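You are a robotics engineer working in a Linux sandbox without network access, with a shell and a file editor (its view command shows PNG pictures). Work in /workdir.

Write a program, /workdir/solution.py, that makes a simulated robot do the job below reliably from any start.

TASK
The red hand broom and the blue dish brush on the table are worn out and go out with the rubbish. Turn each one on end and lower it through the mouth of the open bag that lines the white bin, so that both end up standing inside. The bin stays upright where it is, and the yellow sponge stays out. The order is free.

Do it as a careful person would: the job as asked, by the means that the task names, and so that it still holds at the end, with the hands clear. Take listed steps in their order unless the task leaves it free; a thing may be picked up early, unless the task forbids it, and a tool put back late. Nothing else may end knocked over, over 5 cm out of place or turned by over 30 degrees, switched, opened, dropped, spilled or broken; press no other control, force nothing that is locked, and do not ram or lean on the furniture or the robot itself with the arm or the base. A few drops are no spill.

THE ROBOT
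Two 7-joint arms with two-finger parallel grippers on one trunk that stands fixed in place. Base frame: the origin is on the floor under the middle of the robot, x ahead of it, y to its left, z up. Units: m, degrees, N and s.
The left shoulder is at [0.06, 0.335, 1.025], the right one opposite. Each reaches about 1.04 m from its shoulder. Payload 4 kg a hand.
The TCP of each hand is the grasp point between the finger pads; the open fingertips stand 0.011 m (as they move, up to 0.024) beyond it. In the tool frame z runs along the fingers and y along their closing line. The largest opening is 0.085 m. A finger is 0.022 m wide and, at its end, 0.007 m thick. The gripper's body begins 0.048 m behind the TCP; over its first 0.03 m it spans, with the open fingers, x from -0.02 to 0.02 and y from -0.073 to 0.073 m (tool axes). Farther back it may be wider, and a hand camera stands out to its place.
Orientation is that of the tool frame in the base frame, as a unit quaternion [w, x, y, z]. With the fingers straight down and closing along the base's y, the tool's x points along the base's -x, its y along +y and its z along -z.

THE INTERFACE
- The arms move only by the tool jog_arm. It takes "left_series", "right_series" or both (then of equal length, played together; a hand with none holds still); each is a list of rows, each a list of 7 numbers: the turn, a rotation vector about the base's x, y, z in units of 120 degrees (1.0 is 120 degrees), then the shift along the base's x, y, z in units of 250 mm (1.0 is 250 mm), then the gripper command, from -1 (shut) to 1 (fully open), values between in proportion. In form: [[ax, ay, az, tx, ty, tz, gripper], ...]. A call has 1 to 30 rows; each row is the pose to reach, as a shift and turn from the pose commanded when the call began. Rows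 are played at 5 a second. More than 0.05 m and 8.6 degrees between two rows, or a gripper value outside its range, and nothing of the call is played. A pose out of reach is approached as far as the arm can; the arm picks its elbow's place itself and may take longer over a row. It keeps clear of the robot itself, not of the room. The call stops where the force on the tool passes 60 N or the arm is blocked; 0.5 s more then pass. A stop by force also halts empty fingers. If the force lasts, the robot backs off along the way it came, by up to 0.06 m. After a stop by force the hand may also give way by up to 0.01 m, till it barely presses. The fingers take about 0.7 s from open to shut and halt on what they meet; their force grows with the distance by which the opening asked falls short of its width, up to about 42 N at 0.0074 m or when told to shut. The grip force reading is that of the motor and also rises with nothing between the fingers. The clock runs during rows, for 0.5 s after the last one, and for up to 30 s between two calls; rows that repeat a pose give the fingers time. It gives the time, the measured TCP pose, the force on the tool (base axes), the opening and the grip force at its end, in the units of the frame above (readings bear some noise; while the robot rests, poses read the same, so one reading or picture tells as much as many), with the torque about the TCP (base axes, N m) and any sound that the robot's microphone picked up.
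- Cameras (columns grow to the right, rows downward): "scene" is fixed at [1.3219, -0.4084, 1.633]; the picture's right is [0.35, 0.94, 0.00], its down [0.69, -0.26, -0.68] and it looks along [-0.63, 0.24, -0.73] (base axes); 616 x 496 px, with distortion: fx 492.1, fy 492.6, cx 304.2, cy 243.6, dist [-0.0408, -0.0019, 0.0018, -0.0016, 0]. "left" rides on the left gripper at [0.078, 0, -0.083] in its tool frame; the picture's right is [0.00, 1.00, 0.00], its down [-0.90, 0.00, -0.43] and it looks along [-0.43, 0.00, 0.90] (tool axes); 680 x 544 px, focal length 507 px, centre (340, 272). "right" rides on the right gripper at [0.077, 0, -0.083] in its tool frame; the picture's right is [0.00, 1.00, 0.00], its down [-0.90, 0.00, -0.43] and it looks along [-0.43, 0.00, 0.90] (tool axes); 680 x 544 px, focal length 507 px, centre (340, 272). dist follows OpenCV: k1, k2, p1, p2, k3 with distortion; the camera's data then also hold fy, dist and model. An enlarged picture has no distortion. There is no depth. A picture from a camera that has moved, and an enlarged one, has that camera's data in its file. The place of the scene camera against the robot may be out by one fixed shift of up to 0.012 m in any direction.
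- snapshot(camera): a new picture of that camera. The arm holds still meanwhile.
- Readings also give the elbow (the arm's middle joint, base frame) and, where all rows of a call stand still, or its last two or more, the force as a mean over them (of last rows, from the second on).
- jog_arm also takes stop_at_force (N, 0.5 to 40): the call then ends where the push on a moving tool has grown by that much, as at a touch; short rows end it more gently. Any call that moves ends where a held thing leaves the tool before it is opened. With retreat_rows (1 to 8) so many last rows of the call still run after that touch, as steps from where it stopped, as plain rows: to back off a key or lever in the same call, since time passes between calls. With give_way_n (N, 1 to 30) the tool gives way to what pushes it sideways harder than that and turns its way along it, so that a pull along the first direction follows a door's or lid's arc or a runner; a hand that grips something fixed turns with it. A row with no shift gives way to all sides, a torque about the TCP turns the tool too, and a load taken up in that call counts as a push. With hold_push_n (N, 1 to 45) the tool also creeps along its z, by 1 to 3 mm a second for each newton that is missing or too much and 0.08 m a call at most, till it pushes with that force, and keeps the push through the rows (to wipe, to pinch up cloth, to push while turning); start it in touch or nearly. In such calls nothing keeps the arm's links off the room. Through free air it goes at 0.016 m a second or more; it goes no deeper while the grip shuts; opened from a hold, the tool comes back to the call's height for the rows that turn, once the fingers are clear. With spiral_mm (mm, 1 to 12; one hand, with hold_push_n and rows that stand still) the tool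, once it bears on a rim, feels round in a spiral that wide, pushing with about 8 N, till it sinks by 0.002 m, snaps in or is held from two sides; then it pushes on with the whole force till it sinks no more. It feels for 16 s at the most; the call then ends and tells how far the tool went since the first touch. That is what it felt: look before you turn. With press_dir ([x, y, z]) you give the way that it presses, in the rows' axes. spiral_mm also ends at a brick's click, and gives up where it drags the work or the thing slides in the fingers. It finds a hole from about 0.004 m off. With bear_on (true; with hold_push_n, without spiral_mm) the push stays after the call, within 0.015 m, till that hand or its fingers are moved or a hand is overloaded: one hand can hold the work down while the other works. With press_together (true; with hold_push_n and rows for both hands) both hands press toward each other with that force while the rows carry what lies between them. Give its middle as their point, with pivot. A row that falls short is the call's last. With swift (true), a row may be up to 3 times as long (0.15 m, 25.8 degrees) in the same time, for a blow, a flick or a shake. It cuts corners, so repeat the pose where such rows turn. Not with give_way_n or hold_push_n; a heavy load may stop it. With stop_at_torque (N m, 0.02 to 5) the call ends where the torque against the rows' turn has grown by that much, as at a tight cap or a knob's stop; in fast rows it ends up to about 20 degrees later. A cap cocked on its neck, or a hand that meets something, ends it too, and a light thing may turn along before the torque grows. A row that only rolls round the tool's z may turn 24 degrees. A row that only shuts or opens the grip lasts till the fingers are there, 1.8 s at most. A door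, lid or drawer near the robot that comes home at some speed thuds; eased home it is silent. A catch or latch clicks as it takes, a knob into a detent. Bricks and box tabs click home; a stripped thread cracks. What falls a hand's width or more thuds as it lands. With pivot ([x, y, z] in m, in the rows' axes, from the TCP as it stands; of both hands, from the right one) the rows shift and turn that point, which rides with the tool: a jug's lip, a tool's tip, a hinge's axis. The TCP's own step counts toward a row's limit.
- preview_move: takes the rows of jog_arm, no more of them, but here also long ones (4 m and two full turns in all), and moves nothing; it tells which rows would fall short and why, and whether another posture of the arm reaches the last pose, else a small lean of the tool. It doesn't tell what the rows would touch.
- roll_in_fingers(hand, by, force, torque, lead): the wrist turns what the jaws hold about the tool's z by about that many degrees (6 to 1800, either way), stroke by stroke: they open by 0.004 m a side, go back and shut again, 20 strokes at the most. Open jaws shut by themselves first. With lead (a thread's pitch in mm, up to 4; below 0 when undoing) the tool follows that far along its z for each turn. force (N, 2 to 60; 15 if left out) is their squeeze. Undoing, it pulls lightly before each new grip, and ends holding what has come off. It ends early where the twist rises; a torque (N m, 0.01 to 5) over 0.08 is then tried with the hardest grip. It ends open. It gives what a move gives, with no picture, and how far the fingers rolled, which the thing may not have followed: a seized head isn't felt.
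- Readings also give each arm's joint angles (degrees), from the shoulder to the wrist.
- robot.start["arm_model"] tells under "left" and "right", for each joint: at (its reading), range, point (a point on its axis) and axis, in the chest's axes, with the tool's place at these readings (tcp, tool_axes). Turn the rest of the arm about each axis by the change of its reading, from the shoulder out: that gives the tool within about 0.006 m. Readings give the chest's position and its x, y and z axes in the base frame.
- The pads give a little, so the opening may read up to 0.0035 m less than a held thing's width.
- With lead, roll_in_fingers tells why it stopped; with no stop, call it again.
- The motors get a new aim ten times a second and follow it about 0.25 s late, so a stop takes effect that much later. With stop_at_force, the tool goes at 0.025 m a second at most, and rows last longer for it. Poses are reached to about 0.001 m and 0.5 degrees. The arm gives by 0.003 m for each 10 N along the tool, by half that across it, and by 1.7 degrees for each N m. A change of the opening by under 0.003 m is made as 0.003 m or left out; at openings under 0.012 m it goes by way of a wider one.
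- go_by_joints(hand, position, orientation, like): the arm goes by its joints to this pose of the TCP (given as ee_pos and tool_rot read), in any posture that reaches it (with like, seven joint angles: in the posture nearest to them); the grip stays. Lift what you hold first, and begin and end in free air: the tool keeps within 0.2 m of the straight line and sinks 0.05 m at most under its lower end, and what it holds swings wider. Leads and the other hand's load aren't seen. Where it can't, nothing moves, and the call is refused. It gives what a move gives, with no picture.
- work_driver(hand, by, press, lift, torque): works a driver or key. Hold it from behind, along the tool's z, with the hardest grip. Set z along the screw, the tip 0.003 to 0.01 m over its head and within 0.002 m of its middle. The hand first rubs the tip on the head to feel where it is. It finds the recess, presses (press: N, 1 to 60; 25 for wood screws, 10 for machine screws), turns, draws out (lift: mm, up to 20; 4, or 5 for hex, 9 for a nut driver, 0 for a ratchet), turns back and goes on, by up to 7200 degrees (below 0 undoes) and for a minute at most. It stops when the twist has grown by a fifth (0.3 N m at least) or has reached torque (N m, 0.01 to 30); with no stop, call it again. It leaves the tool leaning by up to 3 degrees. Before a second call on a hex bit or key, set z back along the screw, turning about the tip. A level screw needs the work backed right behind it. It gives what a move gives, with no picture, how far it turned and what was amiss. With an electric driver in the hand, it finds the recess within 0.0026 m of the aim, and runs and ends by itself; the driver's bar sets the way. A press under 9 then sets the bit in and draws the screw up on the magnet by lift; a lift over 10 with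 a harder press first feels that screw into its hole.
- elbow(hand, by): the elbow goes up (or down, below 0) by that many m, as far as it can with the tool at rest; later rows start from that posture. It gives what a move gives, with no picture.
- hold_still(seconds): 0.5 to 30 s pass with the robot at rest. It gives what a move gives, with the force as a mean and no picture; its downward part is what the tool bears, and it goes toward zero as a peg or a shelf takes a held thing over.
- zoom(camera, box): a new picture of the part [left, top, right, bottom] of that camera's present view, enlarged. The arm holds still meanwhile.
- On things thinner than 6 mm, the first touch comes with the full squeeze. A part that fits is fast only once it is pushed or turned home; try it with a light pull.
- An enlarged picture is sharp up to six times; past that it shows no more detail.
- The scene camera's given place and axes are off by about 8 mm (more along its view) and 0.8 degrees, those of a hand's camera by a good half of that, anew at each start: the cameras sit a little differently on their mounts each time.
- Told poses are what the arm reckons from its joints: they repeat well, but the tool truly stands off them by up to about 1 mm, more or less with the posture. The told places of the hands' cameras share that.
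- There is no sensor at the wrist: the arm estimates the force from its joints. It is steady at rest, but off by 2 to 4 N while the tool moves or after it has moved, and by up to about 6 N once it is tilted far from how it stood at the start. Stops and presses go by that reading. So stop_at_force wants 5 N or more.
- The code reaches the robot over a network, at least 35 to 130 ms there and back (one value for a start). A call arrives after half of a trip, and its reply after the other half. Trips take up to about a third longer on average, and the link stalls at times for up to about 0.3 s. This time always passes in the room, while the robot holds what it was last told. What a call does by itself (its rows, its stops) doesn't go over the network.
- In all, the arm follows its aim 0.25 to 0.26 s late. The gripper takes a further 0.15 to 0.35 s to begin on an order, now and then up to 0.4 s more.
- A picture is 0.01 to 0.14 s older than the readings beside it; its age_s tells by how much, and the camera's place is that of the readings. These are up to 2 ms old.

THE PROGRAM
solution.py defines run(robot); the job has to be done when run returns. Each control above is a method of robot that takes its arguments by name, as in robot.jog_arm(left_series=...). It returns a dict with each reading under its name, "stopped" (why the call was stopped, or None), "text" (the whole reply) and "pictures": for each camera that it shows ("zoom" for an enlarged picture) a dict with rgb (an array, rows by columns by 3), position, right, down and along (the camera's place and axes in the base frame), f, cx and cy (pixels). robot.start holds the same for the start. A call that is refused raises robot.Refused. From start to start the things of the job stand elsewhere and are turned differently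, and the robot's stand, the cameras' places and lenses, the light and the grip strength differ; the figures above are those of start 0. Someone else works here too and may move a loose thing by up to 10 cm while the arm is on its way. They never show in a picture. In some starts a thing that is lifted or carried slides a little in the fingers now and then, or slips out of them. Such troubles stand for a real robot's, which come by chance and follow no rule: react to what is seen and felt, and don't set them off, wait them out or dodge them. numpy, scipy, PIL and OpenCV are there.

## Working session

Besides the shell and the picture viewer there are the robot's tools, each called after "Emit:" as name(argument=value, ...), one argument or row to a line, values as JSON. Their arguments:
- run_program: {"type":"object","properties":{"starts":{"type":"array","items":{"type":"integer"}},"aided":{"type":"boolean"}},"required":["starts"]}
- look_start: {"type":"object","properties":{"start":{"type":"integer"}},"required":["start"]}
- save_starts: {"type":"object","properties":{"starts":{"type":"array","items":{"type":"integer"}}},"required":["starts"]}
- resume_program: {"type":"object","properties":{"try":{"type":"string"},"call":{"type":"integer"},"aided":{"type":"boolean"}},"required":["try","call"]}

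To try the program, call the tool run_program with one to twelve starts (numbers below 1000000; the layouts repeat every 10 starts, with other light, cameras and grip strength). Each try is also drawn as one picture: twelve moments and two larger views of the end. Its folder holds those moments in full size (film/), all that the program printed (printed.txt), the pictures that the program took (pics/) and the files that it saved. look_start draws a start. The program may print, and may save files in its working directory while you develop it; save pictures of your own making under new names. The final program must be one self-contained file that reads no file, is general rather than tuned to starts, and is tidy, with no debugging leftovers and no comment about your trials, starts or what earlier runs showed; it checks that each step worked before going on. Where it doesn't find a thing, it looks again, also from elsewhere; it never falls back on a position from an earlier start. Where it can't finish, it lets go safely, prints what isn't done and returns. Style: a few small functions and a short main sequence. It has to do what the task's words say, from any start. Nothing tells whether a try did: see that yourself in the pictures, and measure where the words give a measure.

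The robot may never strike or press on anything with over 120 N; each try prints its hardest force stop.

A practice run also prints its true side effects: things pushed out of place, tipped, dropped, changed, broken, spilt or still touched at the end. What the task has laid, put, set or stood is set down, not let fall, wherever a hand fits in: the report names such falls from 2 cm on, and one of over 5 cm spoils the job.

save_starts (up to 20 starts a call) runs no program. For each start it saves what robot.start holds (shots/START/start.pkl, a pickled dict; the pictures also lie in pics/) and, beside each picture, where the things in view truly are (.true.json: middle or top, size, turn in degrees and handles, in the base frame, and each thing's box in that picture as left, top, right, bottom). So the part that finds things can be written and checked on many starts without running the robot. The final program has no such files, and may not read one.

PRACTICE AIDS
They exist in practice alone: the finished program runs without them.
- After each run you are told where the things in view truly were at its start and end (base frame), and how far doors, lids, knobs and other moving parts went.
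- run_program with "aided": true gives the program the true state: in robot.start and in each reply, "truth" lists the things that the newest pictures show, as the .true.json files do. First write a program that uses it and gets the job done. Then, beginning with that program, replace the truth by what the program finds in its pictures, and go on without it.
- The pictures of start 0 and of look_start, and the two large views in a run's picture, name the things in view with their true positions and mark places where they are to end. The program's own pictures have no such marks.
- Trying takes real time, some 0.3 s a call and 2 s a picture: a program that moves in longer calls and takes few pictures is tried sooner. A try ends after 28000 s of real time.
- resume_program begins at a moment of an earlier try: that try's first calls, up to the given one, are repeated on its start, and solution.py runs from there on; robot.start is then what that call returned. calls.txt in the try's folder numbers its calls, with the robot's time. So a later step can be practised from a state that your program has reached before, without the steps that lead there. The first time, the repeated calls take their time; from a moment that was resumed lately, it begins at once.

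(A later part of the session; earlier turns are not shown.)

```bash
cd /workdir; ls dev runs | head -150; wc -l dev/*.py; cat dev/build.sh
```

```text
dev:
a1.py
a1head.py
a2.py
a3.py
a4.py
base.py
build.sh
c1.py
c2.py
cam.py
data.py
dbg.py
e1.py
e2.py
feas.py
fits.py
mont.py
old1
old_p1.py
old_p2.py
p1_model.py
p2_plan.py
p3_vision.py
p4_rig.py
p5_job.py
shape.py
spy.py
t_all.py
t_bin.py
t_cal.py
t_cal2.py
t_ins.py
t_mc.py
t_plan.py
t_route.py
t_tool.py
v_mask.py
x_lift.py
x_stress.py
x_where.py

runs:
002_start3
003_start3
004_start3
005_start3
005_start7
006_start3
006_start7
007_start3
008_start7
009_start3
010_start7
011_start7
012_start7
013_start7
014_start11
014_start3
015_start3
016_start11
016_start21
016_start31
016_start41
017_start21
017_start41
018_start21
018_start31
019_start0
019_start1
019_start10
019_start12
019_start2
019_start3
019_start4
019_start5
019_start6
019_start7
019_start8
019_start9
020_start11
020_start13
020_start14
020_start15
020_start16
020_start17
020_start18
020_start19
020_start20
020_start22
020_start24
020_start25
021_start17
022_start1
022_start3
023_start0
023_start1
023_start13
023_start2
023_start4
023_start5
023_start6
023_start7
023_start8
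023_start9
024_start9
025_start0
026_start8
027_start9
028_start1
028_start13
028_start2
028_start4
028_start5
028_start6
    46 dev/a1.py
    13 dev/a1head.py
    17 dev/a2.py
    22 dev/a3.py
    21 dev/a4.py
    38 dev/base.py
    13 dev/c1.py
    22 dev/c2.py
    29 dev/cam.py
    11 dev/data.py
    73 dev/dbg.py
    24 dev/e1.py
    22 dev/e2.py
    45 dev/feas.py
    40 dev/fits.py
     7 dev/mont.py
   193 dev/old_p1.py
   208 dev/old_p2.py
   205 dev/p1_model.py
   243 dev/p2_plan.py
   216 dev/p3_vision.py
    92 dev/p4_rig.py
   246 dev/p5_job.py
    13 dev/shape.py
    11 dev/spy.py
    15 dev/t_all.py
     9 dev/t_bin.py
    14 dev/t_cal.py
    11 dev/t_cal2.py
    18 dev/t_ins.py
    22 dev/t_mc.py
    30 dev/t_plan.py
    20 dev/t_route.py
    17 dev/t_tool.py
    11 dev/v_mask.py
    13 dev/x_lift.py
    26 dev/x_stress.py
     6 dev/x_where.py
  2082 total
#!/bin/bash
cd /workdir/dev
if [ "$1" = final ]; then cat p1_model.py p2_plan.py p3_vision.py p4_rig.py p5_job.py | grep -v 'DEBUG' > ../solution.py
else cat p1_model.py p2_plan.py p3_vision.py p4_rig.py p5_job.py dbg.py $@ > ../solution.py; fi
python3 -m py_compile ../solution.py && wc -l ../solution.py
```

```bash
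cd /workdir/dev; cat p1_model.py p2_plan.py
```

```text
"""Stand the red hand broom and the blue dish brush on end in the lined bin.

Each tool is taken at a slant by the end of its handle, so that the hand can follow it through
the mouth of the bag and set it down on the bottom. A tool that cannot be taken like that is
first laid down again, turned, on a free part of the table.
"""
from dataclasses import dataclass, field
from itertools import product

import cv2
import numpy as np
from scipy.optimize import least_squares, minimize
from scipy.spatial.transform import Rotation

# ---------------------------------------------------------------- shapes (m); balls are x, y, z, r

TABLE_Z, BOTTOM_Z, RIM_Z = 0.75, 0.754, 1.11
MOUTH = np.array([0.131, 0.096])                   # inner half sizes of the bin at its rim
NOOK = (0.11, 0.075)                               # where a handle rests in a corner of the bin
TAPER, CORNER, CUFF = 0.028, 0.035, 0.014
WORK_AREA = np.array([[0.63, -0.53], [1.0, 0.53]])  # the part of the table that things are laid on
SIDE_WALL_Y = -0.70
UP = np.array([0.0, 0.0, 1.0])
HANDS = ("left", "right")
CAMERAS = {"left": 0.002, "right": 0.002, "scene": 0.013}   # how far each may sit off its told place
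RNG = np.random.default_rng(0)


def chain(*knots, step):
    """Balls in a row through the given ones."""
    runs = [np.linspace(a, b, int(np.linalg.norm(np.subtract(a, b)[:3]) / step) + 1, endpoint=False)
            for a, b in zip(knots, knots[1:])]
    return np.vstack(runs + [knots[-1]])


def mirrored(balls):
    return np.vstack([balls, np.multiply(balls, [1, -1, 1, 1])])


def hand_balls(opening):
    y = opening / 2
    side = [(0.008, y + 0.004, 0.02, 0.0035), (-0.008, y + 0.004, 0.02, 0.0035), (0, y + 0.005, 0.003, 0.012),
            (0, y + 0.01, -0.016, 0.015), (0, y / 2 + 0.033, -0.037, 0.017), (0, y / 4 + 0.044, -0.057, 0.018),
            (0, 0.053, -0.078, 0.018), (0, 0.02, -0.075, 0.025), (0.065, 0.033, -0.154, 0.018)]
    camera = [(0.081, 0, -0.1, 0.02), (0.055, 0, -0.115, 0.01), (0.065, 0, -0.154, 0.018), (-0.04, 0, -0.103, 0.021)]
    wrist = chain((0, 0, -0.125, 0.04), (0, 0, -0.275, 0.04), (0, 0, -0.31, 0.055), step=0.026)
    return np.vstack([mirrored(side), camera, wrist])


@dataclass(eq=False)
class Tool:
    """A brush in its own frame: x runs from the handle to the head, the bristles point along -z."""
    name: str
    colour: str
    ribs: list             # rows of balls that, with their mirror images, make up the plastic
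    bristles: np.ndarray
    rests: list            # pitch and roll in which it can lie on the table
    handle_end: tuple      # where it is held to be put into the bin
    holds: list            # where it can be held to be laid down again, the best first
    side_lean: float       # the slope across its head that decides the way it falls when let go
    pose: np.ndarray = None

    def __post_init__(self):
        self.plastic = mirrored(np.vstack([chain(*rib, step=0.007) for rib in self.ribs]))
        self.balls = np.vstack([mirrored(chain(*rib, step=0.03)) for rib in self.ribs] + [self.bristles])


def new_tools():
    circle = np.array([(np.cos(a), np.sin(a), 0, 0) for a in np.radians(range(0, 360, 45))])
    dish = Tool("dish brush", "blue",
                [[(-0.116, 0.001, -0.011, 0.008), (-0.1, 0.003, -0.009, 0.0085), (-0.05, 0.003, -0.004, 0.0085),
                  (0, 0.0025, 0.006, 0.0065), (0.05, 0.003, 0.014, 0.0055), (0.098, 0.003, 0.012, 0.007)],
                 list((0.099, 0, 0.011, 0.007) + 0.014 * circle[:5])],
                (0.1, 0, -0.01, 0.01) + 0.015 * circle,
                [(0, 0), (8, 180), (3, 85), (3, -85)], (-0.095, 0, -0.009),
                [(0.015, 0, 0.008), (-0.04, 0, -0.003), (0.06, 0, 0.013), (-0.095, 0, -0.009)], 0.14)
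    broom = Tool("hand broom", "red",
                 [[(-0.136, 0, 0.029, 0.006), (-0.12, 0.002, 0.028, 0.009), (-0.002, 0.002, 0.021, 0.0095)],
                  [(-0.014, 0.009, 0.015, 0.008), (0.1, 0.009, 0.015, 0.008), (0.133, 0.005, 0.015, 0.008)]],
                 np.vstack([chain((0, 0, z, 0.018), (0.124, 0, z, 0.018), step=0.03) for z in (-0.021, 0)]),
                 [(0, 0), (-3, 180), (0, 90), (0, -90)], (-0.104, 0, 0.027),
                 [(-0.045, 0, 0.023), (0.03, 0, 0.012), (-0.11, 0, 0.027), (0.1, 0, 0.012)], 0.0)
    return [dish, broom]


# ---------------------------------------------------------------- geometry; poses are 4 x 4 matrices

def pose(position=(0, 0, 0), turn=np.eye(3)):
    position = np.asarray(position, float)
    out = np.zeros(np.broadcast_shapes(position.shape[:-1], np.shape(turn)[:-2]) + (4, 4))
    out[..., :3, :3], out[..., :3, 3], out[..., 3, 3] = turn, position, 1
    return out


def about(axis, degrees):
    """Turns about a unit axis."""
    k, angle = np.cross(np.eye(3), axis), np.radians(degrees)[..., None, None]
    return np.eye(3) + np.sin(angle) * k + (1 - np.cos(angle)) * (k @ k)


def euler(axes, *degrees):
    """Turns about the named axes of the moving frame, one after the other."""
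    turn = np.eye(3)
    for axis, angle in zip(axes, degrees):
        turn = turn @ about(np.eye(3)["XYZ".index(axis)], angle)
    return turn


def placed(frame, balls):
    """Balls or points given in a frame (or in many), in the base frame."""
    balls = np.atleast_2d(balls)
    centres = balls[:, :3] @ np.swapaxes(frame[..., :3, :3], -1, -2) + frame[..., None, :3, 3]
    return np.concatenate([centres, np.broadcast_to(balls[:, 3:], centres.shape[:-1] + (balls.shape[1] - 3,))], -1)


def place_of(frame):
    """x, y and heading."""
    return frame[0, 3], frame[1, 3], np.degrees(np.arctan2(frame[1, 0], frame[0, 0]))


def lowest(balls):
    return (balls[..., 2] - balls[..., 3]).min(-1)


def raised(frame, height):
    return pose(np.multiply.outer(height, UP)) @ frame


def apart(a, b):
    """Distance (m) and angle (degrees) between two poses."""
    turn = Rotation.from_matrix(a[:3, :3] @ b[:3, :3].T)
    return np.linalg.norm(a[:3, 3] - b[:3, 3]), np.degrees(turn.magnitude())


def excess(x):
    return np.maximum(x, 0)


def beyond_lining(points, bin_pose):
    """How far points lie outside the bin's inner wall, measured level; below 0 inside."""
    local = np.abs((points[..., :2] - bin_pose[:2, 3]) @ bin_pose[:2, :2])
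    inset = TAPER * np.clip((RIM_Z - points[..., 2]) / (RIM_Z - BOTTOM_Z), 0, 1)
    u, v = (local[..., i] - MOUTH[i] + inset + CORNER for i in (0, 1))
    return np.hypot(excess(u), excess(v)) + np.minimum(np.maximum(u, v), 0) - CORNER


def gap_to_bin(balls, bin_pose, keep="outside"):
    """The room that balls have, if they are to stay outside the bin, inside it, or just off its wall."""
    out, above = beyond_lining(balls, bin_pose), balls[..., 2] - RIM_Z
    level = {"outside": out - CUFF, "inside": -out, "wall": np.maximum(out - CUFF, -out)}[keep]
    return np.where(above > 0, np.hypot(excess(level), above), np.maximum(level, above)) - balls[..., 3]


def gap_between(balls, others):
    squares = (balls[..., :3] ** 2).sum(-1)[..., None] - 2 * balls[..., :3] @ others[:, :3].T + (others[:, :3] ** 2).sum(-1)
    return (np.sqrt(excess(squares)) - others[:, 3]).min(-1, initial=1.0) - balls[..., 3]


@dataclass
class Room:
    """What an arm has to keep clear of."""
    bin_pose: np.ndarray
    things: np.ndarray

    def gap(self, balls):
        wall = balls[..., 1] - balls[..., 3] - SIDE_WALL_Y
        return np.min([wall, gap_to_bin(balls, self.bin_pose), gap_between(balls, self.things)], (0, -1))


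class Arm:
    """Kinematics of one arm, for many postures (degrees) at once."""

    def __init__(self, hand, start):
        model = {key: np.array(value) for key, value in start["arm_model"][hand].items()}
        chest = pose(start["chest position"], np.transpose(start["chest axes"]))
        self.hand, self.side = hand, 1 if hand == "left" else -1
        self.zero, self.points = model["at"], placed(chest, model["point"])
        self.axes = [chest[:3, :3] @ axis / np.linalg.norm(axis) for axis in model["axis"]]
        self.tool = chest @ pose(model["tcp"], Rotation.from_matrix(model["tool_axes"].T).as_matrix())
        self.low, self.high = model["range"].T + [[15, 10, 15, 18, 15, 8, 12], [-15, -10, -15, -6, -15, -8, -12]]

    def reach(self, q):
        """The tool's pose and the elbow's place."""
        frame = np.eye(4)
        for i, (axis, point) in enumerate(zip(self.axes, self.points)):
            turn = about(axis, q[..., i] - self.zero[i])
            frame = frame @ pose(point - turn @ point, turn)
            if i == 3:
                elbow = placed(frame, point)[..., 0, :]
        return frame @ self.tool, elbow

    def body(self, q, opening):
        """The tool's pose, and the hand and forearm as balls."""
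        tool, elbow = self.reach(q)
        balls = placed(tool, hand_balls(opening))
        share = np.linspace(0.2, 1, 5)[:, None]
        forearm = balls[..., -1:, :] * (1 - share) + np.insert(elbow, 3, 0.055, -1)[..., None, :] * share
        return tool, np.concatenate([balls, forearm], -2)

    def overrun(self, q):
        return excess(q - self.high) + excess(self.low - q)

    def usual(self, swivel=0, roll=0):
        """A posture with the elbow up, to start a search from."""
        return np.array([-swivel, 25, self.side * 1.2 * swivel, 75, 0, 55, roll], float)


# ---------------------------------------------------------------- planning

OPEN, RELEASE, HOLDING = 0.062, 0.044, 0.024      # finger openings
LIFT, MARGIN = 0.09, 0.014                        # how high a tool is lifted; the room a hand needs
LONGEST_REACH = 0.715                             # from the shoulder to the wrist


class Trouble(Exception):
    """A step that did not work."""


class DeadEnd(Trouble):
    """A trouble that trying again does not mend."""


def joined(*parts):
    """Residuals side by side; the first part gives the number of guesses."""
    return np.concatenate([part.reshape(parts[0].shape[:2] + (-1,)) for part in parts], -1)


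def descend(residuals, q, rounds=40):
    """Damped least squares from many guesses at once; gives the results and their costs."""
    q = np.array(q, float)
    unit = np.eye(q.shape[1])
    nudges = np.vstack([0 * unit[0], 0.01 * unit])[:, None, :]
    r, damping = residuals(q + nudges), np.full(len(q), 1e-5)
    for _ in range(rounds):
        slope = np.moveaxis(r[1:] - r[0], 0, 1) / 0.01
        normal = slope @ np.swapaxes(slope, 1, 2) + damping[:, None, None] * unit
        trial = q - np.linalg.solve(normal, slope @ r[0][..., None])[..., 0]
        r_trial = residuals(trial + nudges)
        better = (r_trial[0] ** 2).sum(-1) < (r[0] ** 2).sum(-1)
        q[better], r[:, better] = trial[better], r_trial[:, better]
        damping *= np.where(better, 0.4, 5)
    return q, (r[0] ** 2).sum(-1)


def posture_for(arm, target, seeds=None):
    """A posture with a high elbow that puts the tool at the target, or None."""
    if seeds is None:
        seeds = [arm.usual(swivel, roll) for swivel, roll in product((-35, 0, 35), (-140, 0, 140))]

    def residuals(q):
        tool, elbow = arm.reach(q)
        return joined((tool - target)[..., :3, :] * [0.2, 0.2, 0.2, 1], 0.01 * arm.overrun(q),
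                      0.02 * (elbow[..., 2] - 1.45), 1e-5 * q)

    q, cost = descend(residuals, seeds)
    best = q[cost.argmin()]
    distance, angle = apart(arm.reach(best)[0], target)
    return best if distance < 0.003 and angle < 1.5 and arm.overrun(best).max() < 2 else None


def within_reach(arm, tools):
    wrist = tools[..., :3, 3] - 0.31 * tools[..., :3, 2]
    return np.linalg.norm(wrist - arm.points[1], axis=-1) < LONGEST_REACH


def hover(grasp):
    """The pose above and behind a grasp from which the hand sees the handle and comes down."""
    return pose(0.055 * UP - 0.07 * grasp[..., :3, 2]) @ grasp


def grasps(tool, spot, pitches, camera_sides, depth=0.0):
    """Hand poses on a spot of the handle, the best first. Pitch is the dip of the fingers' line to the head."""
    point = placed(tool.pose, spot)[0] - depth * UP
    roll, pitch, side = np.transpose(list(product((0, 12, -12, 22, -22, 32, -32), pitches, camera_sides)))
    turn = euler("ZXYZ", place_of(tool.pose)[2], roll, 90 + pitch, side)
    poses = pose(point - 0.003 * turn[:, :, 2], turn)
    lift = excess(TABLE_Z + 0.0015 - lowest(placed(poses, hand_balls(OPEN))))
    poses = raised(poses, lift)
    astride = gap_between(placed(poses, hand_balls(OPEN)), placed(tool.pose, tool.balls)).min(-1) > 0.003
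    return poses[astride & (lift <= max(0.012, lift[0] + 0.002))]


def free_grasps(arm, poses, room):
    """Which of the grasps are in reach and leave the hand room, on the way down too."""
    way = np.stack([poses, hover(poses), raised(poses, LIFT)])
    return (within_reach(arm, way) & (room.gap(placed(way, hand_balls(OPEN))) > MARGIN)).all(0)


def approach(arm, grasp, room, seeds=None):
    """The posture above a grasp from which the arm can come down to it, or None."""
    low = posture_for(arm, grasp, seeds)
    high = None if low is None else posture_for(arm, hover(grasp), [low])
    if high is not None and room.gap(arm.body(np.array([low, high]), OPEN)[1]).min() > MARGIN - 0.002:
        return high
    return None


def end_grasps(tool):
    """Grasps that point the tool away from the hand's camera, as the way into the bin needs it."""
    if placed(tool.pose, tool.handle_end)[0, 2] > TABLE_Z + 0.04:
        return grasps(tool, tool.handle_end, (54, 47), (0,), depth=0.0095)
    return grasps(tool, tool.handle_end, (48, 54), (0,))


def plan_end_grasp(arm, tool, room):
    """A grasp on the end of the handle with the posture above it, or None."""
    poses = end_grasps(tool)
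    for grasp in poses[free_grasps(arm, poses, room)]:
        q = approach(arm, grasp, room)
        if q is not None:
            return grasp, q
    return None


def better_places(arm, tool, next_grasp, room):
    """Moves over the table after which the arm can take the tool by the given grasp, the best first."""
    low, high = WORK_AREA
    x, y, heading = np.transpose(list(product(np.arange(low[0], 0.82, 0.03), np.arange(low[1], high[1], 0.04), range(-180, 180, 15))))
    turn = (heading - place_of(tool.pose)[2] + 180) % 360 - 180
    moves = pose(np.column_stack([x, y, 0 * x]), euler("Z", turn)) @ pose(-tool.pose[:3, 3] * [1, 1, 0])
    balls = placed(moves @ tool.pose, tool.balls)
    feet = balls[:, balls[0, :, 2] - balls[0, :, 3] < TABLE_Z + 0.012, :2]
    room_left = np.minimum(room.gap(balls), room.gap(placed(moves @ next_grasp, hand_balls(OPEN))))
    good = ((feet > low) & (feet < high)).all((1, 2)) & (room_left > 0.04)
    good[good] = free_grasps(arm, pose([0.02, 0, 0]) @ moves[good] @ next_grasp, room)
    cost = np.hypot(x - tool.pose[0, 3], y - tool.pose[1, 3]) + 2 * excess(0.08 - room_left) + np.abs(x - 0.68)
    cost += 0.001 * (np.abs(turn) + np.abs(heading) + 5 * excess(np.abs(heading) - 60))
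    return moves[good][np.argsort(cost[good])]


def plan_relaying(arms, tool, moves, room):
    """A way to make one of the moves: the arm, its grasp and posture, and the same for the new place; or None."""
    for hold, arm in product(tool.holds, arms):
        poses = grasps(tool, hold, (90, 75, 105, 60, 120, 45, 135), (0, 180))
        for grasp in poses[free_grasps(arm, poses, room)][:30]:
            targets = moves[:300] @ grasp
            targets = targets[free_grasps(arm, targets, room)][:3]
            q = approach(arm, grasp, room) if len(targets) else None
            for target in () if q is None else targets:
                q_new = approach(arm, target, room)
                if q_new is not None and np.abs(q_new - q).max() < 230:
                    return arm, grasp, q, target, q_new
    return None


def plan_insertion(arm, tool, held, bin_pose, contents, near=None):
    """Postures from above the mouth down to the bottom of the bin, the gap left under the tool, and a cost.

    The tool ends leaning a little toward a corner near its foot, which keeps it on end when it is let go."""
    ends = [(tool.balls[:, 0].max(), 0, 0.01), (tool.balls[:, 0].min(), 0, 0.01)]
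    middle = bin_pose[:3, 3] * [1, 1, 0] + BOTTOM_Z * UP
    u, v, facing = np.transpose(list(product((1, -1), (1, -1), (-80, -40, 0, 40, 80))))
    corner = placed(bin_pose, np.column_stack([u * NOOK[0], v * NOOK[1], 0 * u]))[:, :2]
    facing = euler("Z", facing)[:, :, 0]

    def stance(frame):
        foot, top = np.moveaxis(placed(frame @ held, ends), -2, 0)
        return foot, (top - foot) / (ends[0][0] - ends[1][0])

    def rough(q):
        frame = arm.reach(q)[0]
        foot, axis = stance(frame)
        return joined(foot - middle - 0.13 * UP, 0.1 * (axis - UP), 0.04 * (frame[..., :3, 2] - facing),
                      0.02 * arm.overrun(q), 1e-4 * q[..., [2, 4, 6]])

    def fit(q, height, margin):
        frame, body = arm.body(q, RELEASE)
        load = placed(frame @ held, tool.balls)
        gaps = np.concatenate([gap_to_bin(body, bin_pose, "wall"), gap_to_bin(load, bin_pose, "inside") + 0.005], -1)
        crowding = excess(0.03 - gap_between(np.concatenate([body, load], -2), contents))
        return frame, joined(excess(margin - gaps), 12 * excess(0.012 - gaps), 4 * (lowest(load) - height),
                             crowding, 0.02 * arm.overrun(q))

    def standing(q):
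        frame, common = fit(q, BOTTOM_Z, 0.022)
        foot, axis = stance(frame)
        fall = corner - foot[..., :2]
        lean = 0.2 * fall / np.linalg.norm(fall, axis=-1, keepdims=True)
        undecided = excess(tool.side_lean - np.abs(frame[..., 2, 1]))
        return joined(common, 0.25 * (axis[..., :2] - lean), 0.35 * fall, 0.6 * undecided, 1e-4 * q[..., [2, 4, 6]])

    seeds = descend(rough, [arm.usual()] * len(corner))[0]
    if near is not None:
        seeds[::5] = near
    q, cost = descend(standing, seeds, rounds=80)
    cost = np.sqrt(cost)
    best = (cost if near is None else cost + 2e-4 * np.abs(q - near).max(-1)).argmin()
    DEBUG.update(corner=corner[best], costs=cost.reshape(4, -1).min(1))
    path = [q[best]]
    bottom = lowest(placed(arm.reach(path[0])[0] @ held, tool.balls))
    for height in np.linspace(bottom, RIM_Z + 0.04, 14)[1:]:
        def rising(q):
            frame, common = fit(q, height, min(0.035, 0.022 + 0.15 * (height - bottom)))
            foot, axis = stance(frame)
            return joined(common, 8e-4 * (q - path[-1]), 0.03 * axis[..., :2], 0.1 * (foot - middle)[..., :2] * (height > 1))

        path.append(descend(rising, [path[-1]], rounds=20)[0][0])
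    return np.array(path[::-1]), bottom - BOTTOM_Z, cost[best]


def fall_risk(load):
    """How far from the safe middle of the table a carried tool would land; on a slant it tumbles toward its upper end."""
    height = excess(lowest(load) - TABLE_Z)
    axis = (load[..., 0, :3] - load[..., -1, :3]) / 0.25
    x, y = np.moveaxis(load[..., :2].mean(-2) + 0.8 * np.sqrt(height)[..., None] * axis[..., :2] * axis[..., 2:], -1, 0)
    return np.minimum(1, height / 0.2) * np.hypot(x - 0.76, excess(np.abs(y) - 0.42)) + excess(height - 0.44)


def plan_route(arm, q0, q1, room, load=None):
    """Postures from q0 to q1 that keep clear of the room; a load (balls, tool frame) stays over the table."""
    share = np.linspace(0, 1, 25)[:, None]
    bends = np.sin(np.pi * share * [1, 2, 3])
    line = q0 + share * (q1 - q0)

    def judge(path):
        frame, balls = arm.body(path, OPEN if load is None else HOLDING)
        risk = 0
        if load is not None:
            carried = placed(frame, load)
            risk, balls = fall_risk(carried), np.concatenate([balls, carried], -2)
        gap = np.minimum(room.gap(balls), lowest(balls) - TABLE_Z)
        length = (np.diff(path, axis=-2) ** 2).sum((-1, -2)) / 3000
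        return gap, length + (500 * excess(0.055 - gap) ** 2 + 12 * risk ** 2 + 0.05 * arm.overrun(path).sum(-1)).sum(-1)

    for spread in (10, 25, 45):
        best, sigma = np.zeros((3, 7)), spread * np.array([[1.0], [0.5], [0.25]]) * np.ones(7)
        mean = best
        for _ in range(10 if load is None else 20):
            trials = np.concatenate([[best], mean + sigma * RNG.standard_normal((90, 3, 7))])
            elite = trials[np.argsort(judge(line + bends @ trials)[1])[:12]]
            best, mean, sigma = elite[0], elite.mean(0), 0.5 * (sigma + elite.std(0))
        path = line + bends @ best
        gap = judge(path)[0]
        if gap.min() > min(0.025, gap[0] - 0.004, gap[-1] - 0.004):
            return path
    raise Trouble(f"no free way for the {arm.hand} arm")


def lookout(arm, aside=0.0):
    """The posture in which the hand waits, high up, and its camera sees the table."""
    return posture_for(arm, pose([0.48, (0.36 + aside) * arm.side, 1.36], euler("ZYZ", (100 * aside - 12) * arm.side, 128, 180)))


def over_bin(arm, bin_pose):
    """A posture in which the hand's camera sees the bottom of the bin, or None."""
    dx, dy, _ = bin_pose[:3, 3] - arm.points[1]
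    heading = pose(bin_pose[:3, 3], euler("Z", np.degrees(np.arctan2(dy, dx))))
    return posture_for(arm, heading @ pose([-0.08, 0, RIM_Z + 0.1], euler("YZ", 136, 180)))
```

```bash
cd /workdir/dev; cat p3_vision.py
```

```text
# ---------------------------------------------------------------- seeing

CLEAR = 12      # the least contrast at which the bin counts as found


class View:
    """A picture as log tones, freed of distortion; `error` is how far its camera may sit off (m)."""

    def __init__(self, picture, error, shift=0.0):
        lens = np.array([[picture["f"], 0, picture["cx"]], [0, picture.get("fy", picture["f"]), picture["cy"]], [0, 0, 1]])
        rgb = cv2.undistort(np.ascontiguousarray(picture["rgb"]), lens, np.array(picture.get("dist", np.zeros(5)), float))
        self.tones = np.log(cv2.GaussianBlur(rgb.astype(np.float32), (0, 0), 0.9) + 3)
        self.matrix = lens @ np.array([picture["right"], picture["down"], picture["along"]])
        self.position, self.error = np.array(picture["position"]) + shift, error

    def doubt(self, point):
        """How far off a point may appear (m)."""
        return np.hypot(self.error, 0.008 * np.linalg.norm(point - self.position))

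    def sample(self, image, points):
        """What the image holds where the points appear; nan outside it."""
        u, v, depth = np.moveaxis((points[..., :3] - self.position) @ self.matrix.T, -1, 0)
        u, v = (np.rint(w / np.maximum(depth, 1e-3)).astype(int) for w in (u, v))
        seen = (depth > 0.01) & (u >= 0) & (v >= 0) & (u < image.shape[1]) & (v < image.shape[0])
        return np.where(seen, image[v * seen, u * seen], np.nan)

    def rays(self, pixels):
        rays = np.insert(np.asarray(pixels, float), 2, 1, -1) @ np.linalg.inv(self.matrix).T
        return rays / np.linalg.norm(rays, axis=-1, keepdims=True)

    def on_level(self, pixels, height):
        rays = self.rays(pixels)
        return self.position + rays * (height - self.position[2]) / np.minimum(rays[..., 2:], -1e-3)


def camera_shift(sights):
    """How far a hand's camera sits off its told place (tool frame), from views of its open fingertips."""
    y, tip = 0.0427, 0.0097
    edges = [(np.linspace((0.011, y + 0.002, tip), (0.011, y + 0.0055, tip), 5), (1, 0, 0.7)),
             (np.linspace((0.007, y, tip), (-0.007, y, tip), 6), (0, -1, 0)),
             (np.linspace((-0.011, y, tip - 0.005), (-0.011, y, -0.012), 6), (0, -1, 0)),
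             (np.linspace((0.011, y + 0.007, tip - 0.002), (0.011, y + 0.007, tip - 0.006), 3), (0, 1, 0))]
    sides = np.array([np.vstack([(edge + np.multiply(normal, step)) * [1, side, 1] for edge, normal in edges for side in (1, -1)])
                      for step in (1, -1)])
    edge, normal = sides.mean(0), (sides[0] - sides[1]) / 2
    shift = np.zeros(3)
    for step, count in ((0.0014, 15), (0.0005, 5)):
        shifts = shift + step * np.array(list(product(range(-count, count + 1), repeat=3)))
        scores = -(shifts ** 2).sum(-1) / 0.015 ** 2
        for (view, hand), channel in product(sights, (0, 2)):
            outside, inside = (view.sample(view.tones[..., channel], placed(hand, edge + side * 0.8 * step * normal) - (shifts @ hand[:3, :3].T)[:, None])
                               for side in (1, -1))
            scores = scores + np.nansum(np.minimum(np.abs(outside - inside), 0.3), -1)
        shift = shifts[scores.argmax()]
    return shift


def rim_line(offset):
    """Points round the bin's mouth, that far outside its inner edge, in the bin's frame."""
    half, radius = MOUTH - CORNER, CORNER + offset
    quarter = [(x, half[1] + radius) for x in np.linspace(0.01, half[0], 5)] + [half + 0.707 * radius] \
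        + [(half[0] + radius, y) for y in np.linspace(0.01, half[1], 4)]
    return np.insert(np.vstack([np.multiply(quarter, signs) for signs in product((1, -1), repeat=2)]), 2, RIM_Z, 1)


def cuff_contrast(views, places):
    """How well the bag's dark cuff shows if the bin stands at x, y, heading."""
    frames = pose(places * [1, 1, 0], euler("Z", places[:, 2]))
    inner, cuff, outer = (placed(frames, rim_line(CUFF * share)).astype(np.float32) for share in (-0.5, 0.5, 1.5))
    total = 0
    for view in views:
        inside, dark, outside = (view.sample(view.tones[..., 0], line) for line in (inner, cuff, outer))
        near_side = ((inner - cuff) * (cuff - view.position)).sum(-1) > 0
        steps = np.clip([outside - dark, (inside - dark) * near_side], 0, 0.35)
        total = total + np.nansum(steps, (0, -1)) * 0.0045 / view.doubt(cuff.mean((0, 1)))
    return total


def find_bin(views, middle=(0.83, 0), reach=(0.28, 0.5)):
    """The bin's pose and how clearly it shows."""
    places = np.array(list(product(*(np.arange(m - r, m + r, 0.012) for m, r in zip(middle, reach)), range(0, 180, 10))))
    scores = cuff_contrast(views, places)
    place = places[scores.argmax()]
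    for steps in ((0.004, 0.004, 2.5), (0.003, 0.003, 1.2)):
        places = place + np.array(list(product(range(-5, 6), repeat=3))) * steps
        scores = cuff_contrast(views, places)
        place = np.average(places, 0, (scores / max(scores.max(), 1e-9)) ** 12 + 1e-9)
    return pose(place * [1, 1, 0], euler("Z", place[2])), scores.max()


def patches(view, colour):
    """The mask of a colour, and the outlines of its largest patches."""
    r, g, b = np.moveaxis(view.tones, -1, 0)
    green = g - np.maximum(r, b)
    tint = {"blue": b - r - 2 * excess(green), "red": 0.75 * (r - g - 0.7 * excess(g - b)), "green": 1.5 * green}[colour]
    contrast = cv2.morphologyEx(cv2.blur(tint, (3, 3)), cv2.MORPH_TOPHAT, np.ones((101, 101)))
    core = cv2.erode(tint, np.ones((3, 3)))
    sure = (core > max(0.29, 0.6 * core.max())) | ((core > 0) & (contrast > 1.1))
    likely = (tint > max(0.16, 0.4 * core.max())) | ((tint > -0.4) & (contrast > 0.72))
    _, labels = cv2.connectedComponents(cv2.morphologyEx(np.uint8(likely), cv2.MORPH_CLOSE, np.ones((3, 3))))
    mask = np.uint8(np.isin(labels, labels[sure]) & (labels > 0))
    outlines = sorted(cv2.findContours(mask, cv2.RETR_EXTERNAL, cv2.CHAIN_APPROX_NONE)[0], key=len, reverse=True)
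    size = np.array(mask.shape[::-1])
    outlines = [line[((line > 2) & (line < size - 3)).all(-1)] for line in outlines[:5]]
    return mask, [line for line in outlines if len(line) > 24]


def behind_bristles(tool, frames, eye):
    """Which balls of the plastic the bristles hide from an eye."""
    sight = placed(np.linalg.inv(frames), eye) - tool.plastic[:, :3]
    ahead = tool.plastic[:, :3] + 0.018 * sight / np.linalg.norm(sight, axis=-1, keepdims=True)
    return gap_between(np.insert(ahead, 3, 0, -1), tool.bristles) < 0


def sightings(tool, views, wanted=lambda view, line: True):
    """The views that show the tool's colour, each with its mask and the wanted outlines."""
    found = [(view, *patches(view, tool.colour)) for view in views]
    found = [(view, mask, [line for line in lines if wanted(view, line)]) for view, mask, lines in found]
    return [sighting for sighting in found if sighting[2]]


def through_mouth(view, line, bin_pose):
    return view.position[2] > RIM_Z and np.median(beyond_lining(view.on_level(line, RIM_Z), bin_pose)) < 0.005


def fit_tool(tool, seen, guesses, centres, spread, handicap=0):
    """The pose in which the tool matches its outlines best, or None if too little of it shows there.

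    Each guess may shift and turn in the frame of its centre by about `spread` (m, degrees); so may the cameras."""
    seen = [(view, mask, np.vstack(lines)) for view, mask, lines in seen]
    if not seen:
        return None
    rays = np.array([view.rays(line[np.linspace(0, len(line) - 1, 70).astype(int)]) for view, _, line in seen])
    weights = np.array([[min(0.6, len(line) / 400)] for _, _, line in seen])
    eyes = np.array([view.position for view, _, _ in seen])
    play = [[view.doubt(guesses[0, :3, 3])] for view, _, _ in seen]
    relative = np.linalg.inv(centres) @ guesses

    def unpack(p):
        step = p[..., :6] * spread
        frames = centres @ pose(step[..., :3], euler("ZYX", step[..., 5], step[..., 4], step[..., 3])) @ relative
        return frames, p[..., 6:].reshape(p.shape[:-1] + (-1, 3)) * play

    def misfit(p, scale):
        frames, shifts = unpack(p)
        turn, balls = frames[..., :3, :3], tool.plastic
        along = rays @ turn[..., None, :, :]
        feet = ((eyes + shifts - frames[..., None, :3, 3]) @ turn)[..., None, :]
        feet = feet - (feet * along).sum(-1, keepdims=True) * along
        squares = (balls[:, :3] ** 2).sum(-1) - 2 * feet[0] @ balls[:, :3].T - (along[0] @ balls[:, :3].T) ** 2
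        nearest = balls[(np.sqrt(excess(squares + (feet[0] ** 2).sum(-1, keepdims=True))) - balls[:, 3]).argmin(-1)]
        gaps = np.linalg.norm(np.cross(nearest[..., :3] - feet, along), axis=-1) - nearest[..., 3]
        return joined(weights * gaps / np.hypot(gaps, scale) * np.where(gaps < 0, 0.7, 1), p)

    p = np.zeros((len(guesses), 6 + 3 * len(seen)))
    for scale in (0.025, 0.008, 0.003):
        p, cost = descend(lambda p: misfit(p, scale), p, rounds=9)
    frames, shifts = unpack(p)
    shown, agreed = [], []
    for (view, mask, _), shift in zip(seen, np.moveaxis(shifts, 1, 0)):
        shown.append(view.sample(mask, placed(frames, tool.plastic)[..., :3] - shift[:, None]))
        agreed.append(shown[-1] == 1 - behind_bristles(tool, frames, view.position))
    best = (cost + handicap - 15 * np.any(agreed, 0).mean(-1)).argmin()
    cover = (np.array(shown)[:, best] > 0).any(0).mean()
    DEBUG.update(cost=cost, score=cost + handicap - 15 * np.any(agreed, 0).mean(-1), cover=cover, best=best, frames=frames, p=p)
    return frames[best] if cover > 0.4 else None


def find_on_table(tool, views, bin_pose):
    """Where the tool lies on the table, or None."""
    seen, guesses = sightings(tool, views, lambda view, line: not through_mouth(view, line, bin_pose)), []
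    for (view, _, lines), (pitch, roll) in product(seen, tool.rests):
        rest = pose(turn=euler("YX", -pitch, roll))
        rest = raised(rest, TABLE_Z - lowest(placed(rest, tool.balls)))
        for line in lines[:2]:
            points = view.on_level(line, placed(rest, tool.plastic)[:, 2].mean())[:, :2]
            x, y = points.mean(0)
            dx, dy = np.linalg.svd(points - (x, y), full_matrices=False)[2][0]
            if 0.45 < x < 1.3 and abs(y) < 0.8:
                guesses += [pose([x, y, 0], euler("Z", np.degrees(np.arctan2(dy, dx)) + flip)) @ rest for flip in (0, 180)]
    if not guesses:
        return None
    guesses = np.array(guesses)
    return fit_tool(tool, seen, guesses, pose(guesses[:, :3, 3]), (0.1, 0.1, 0.001, 0.5, 0.5, 40), guesses[:, 2, 2] < 0.9)


def find_in_hand(tool, views, hand, held):
    """The tool's pose in the frame of the hand, where it may have slid or swung between the pads, or None."""
    guesses = hand @ pose(turn=euler("Y", np.array([0, -25, 25, -55, 55]))) @ held
    found = fit_tool(tool, sightings(tool, views), guesses, hand, (0.015, 0.001, 0.015, 4, 20, 4), np.array([0, 1, 1, 2, 2]))
    return None if found is None else np.linalg.inv(hand) @ found


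def find_in_bin(tool, views, bin_pose):
    """Where the tool stands or lies in the bin, or None."""
    heading, lean, roll = np.transpose(list(product(range(0, 360, 90), (105, 150, -75), range(0, 360, 120))))
    guesses = pose(bin_pose[:3, 3], bin_pose[:3, :3] @ euler("ZYX", heading, lean, roll))
    guesses = raised(guesses, BOTTOM_Z - lowest(placed(guesses, tool.balls)))
    balls = placed(guesses, tool.balls)
    feet = balls[np.arange(len(balls)), balls[..., 2].argmin(-1), :3]
    seen = sightings(tool, views, lambda view, line: through_mouth(view, line, bin_pose))
    found = fit_tool(tool, seen, guesses, pose(feet), (0.07, 0.07, 0.004, 25, 25, 90))
    return found if found is not None and beyond_lining(placed(found, tool.balls), bin_pose).max() < 0.025 else None


def find_sponge(views):
    """Balls round the sponge's green top, or None."""
    for view in sorted(views, key=lambda v: v.error):
        for line in patches(view, "green")[1][:1]:
            points = view.on_level(line[::len(line) // 10], TABLE_Z + 0.03)
            middle = points.mean(0)
            if 0.5 < middle[0] < 1.3 and abs(middle[1]) < 0.75 and 0.06 < np.ptp(points, axis=0).max() < 0.15:
                return np.insert(middle + 0.8 * (points - middle) - 0.014 * UP, 3, 0.018, 1)
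    return None
```

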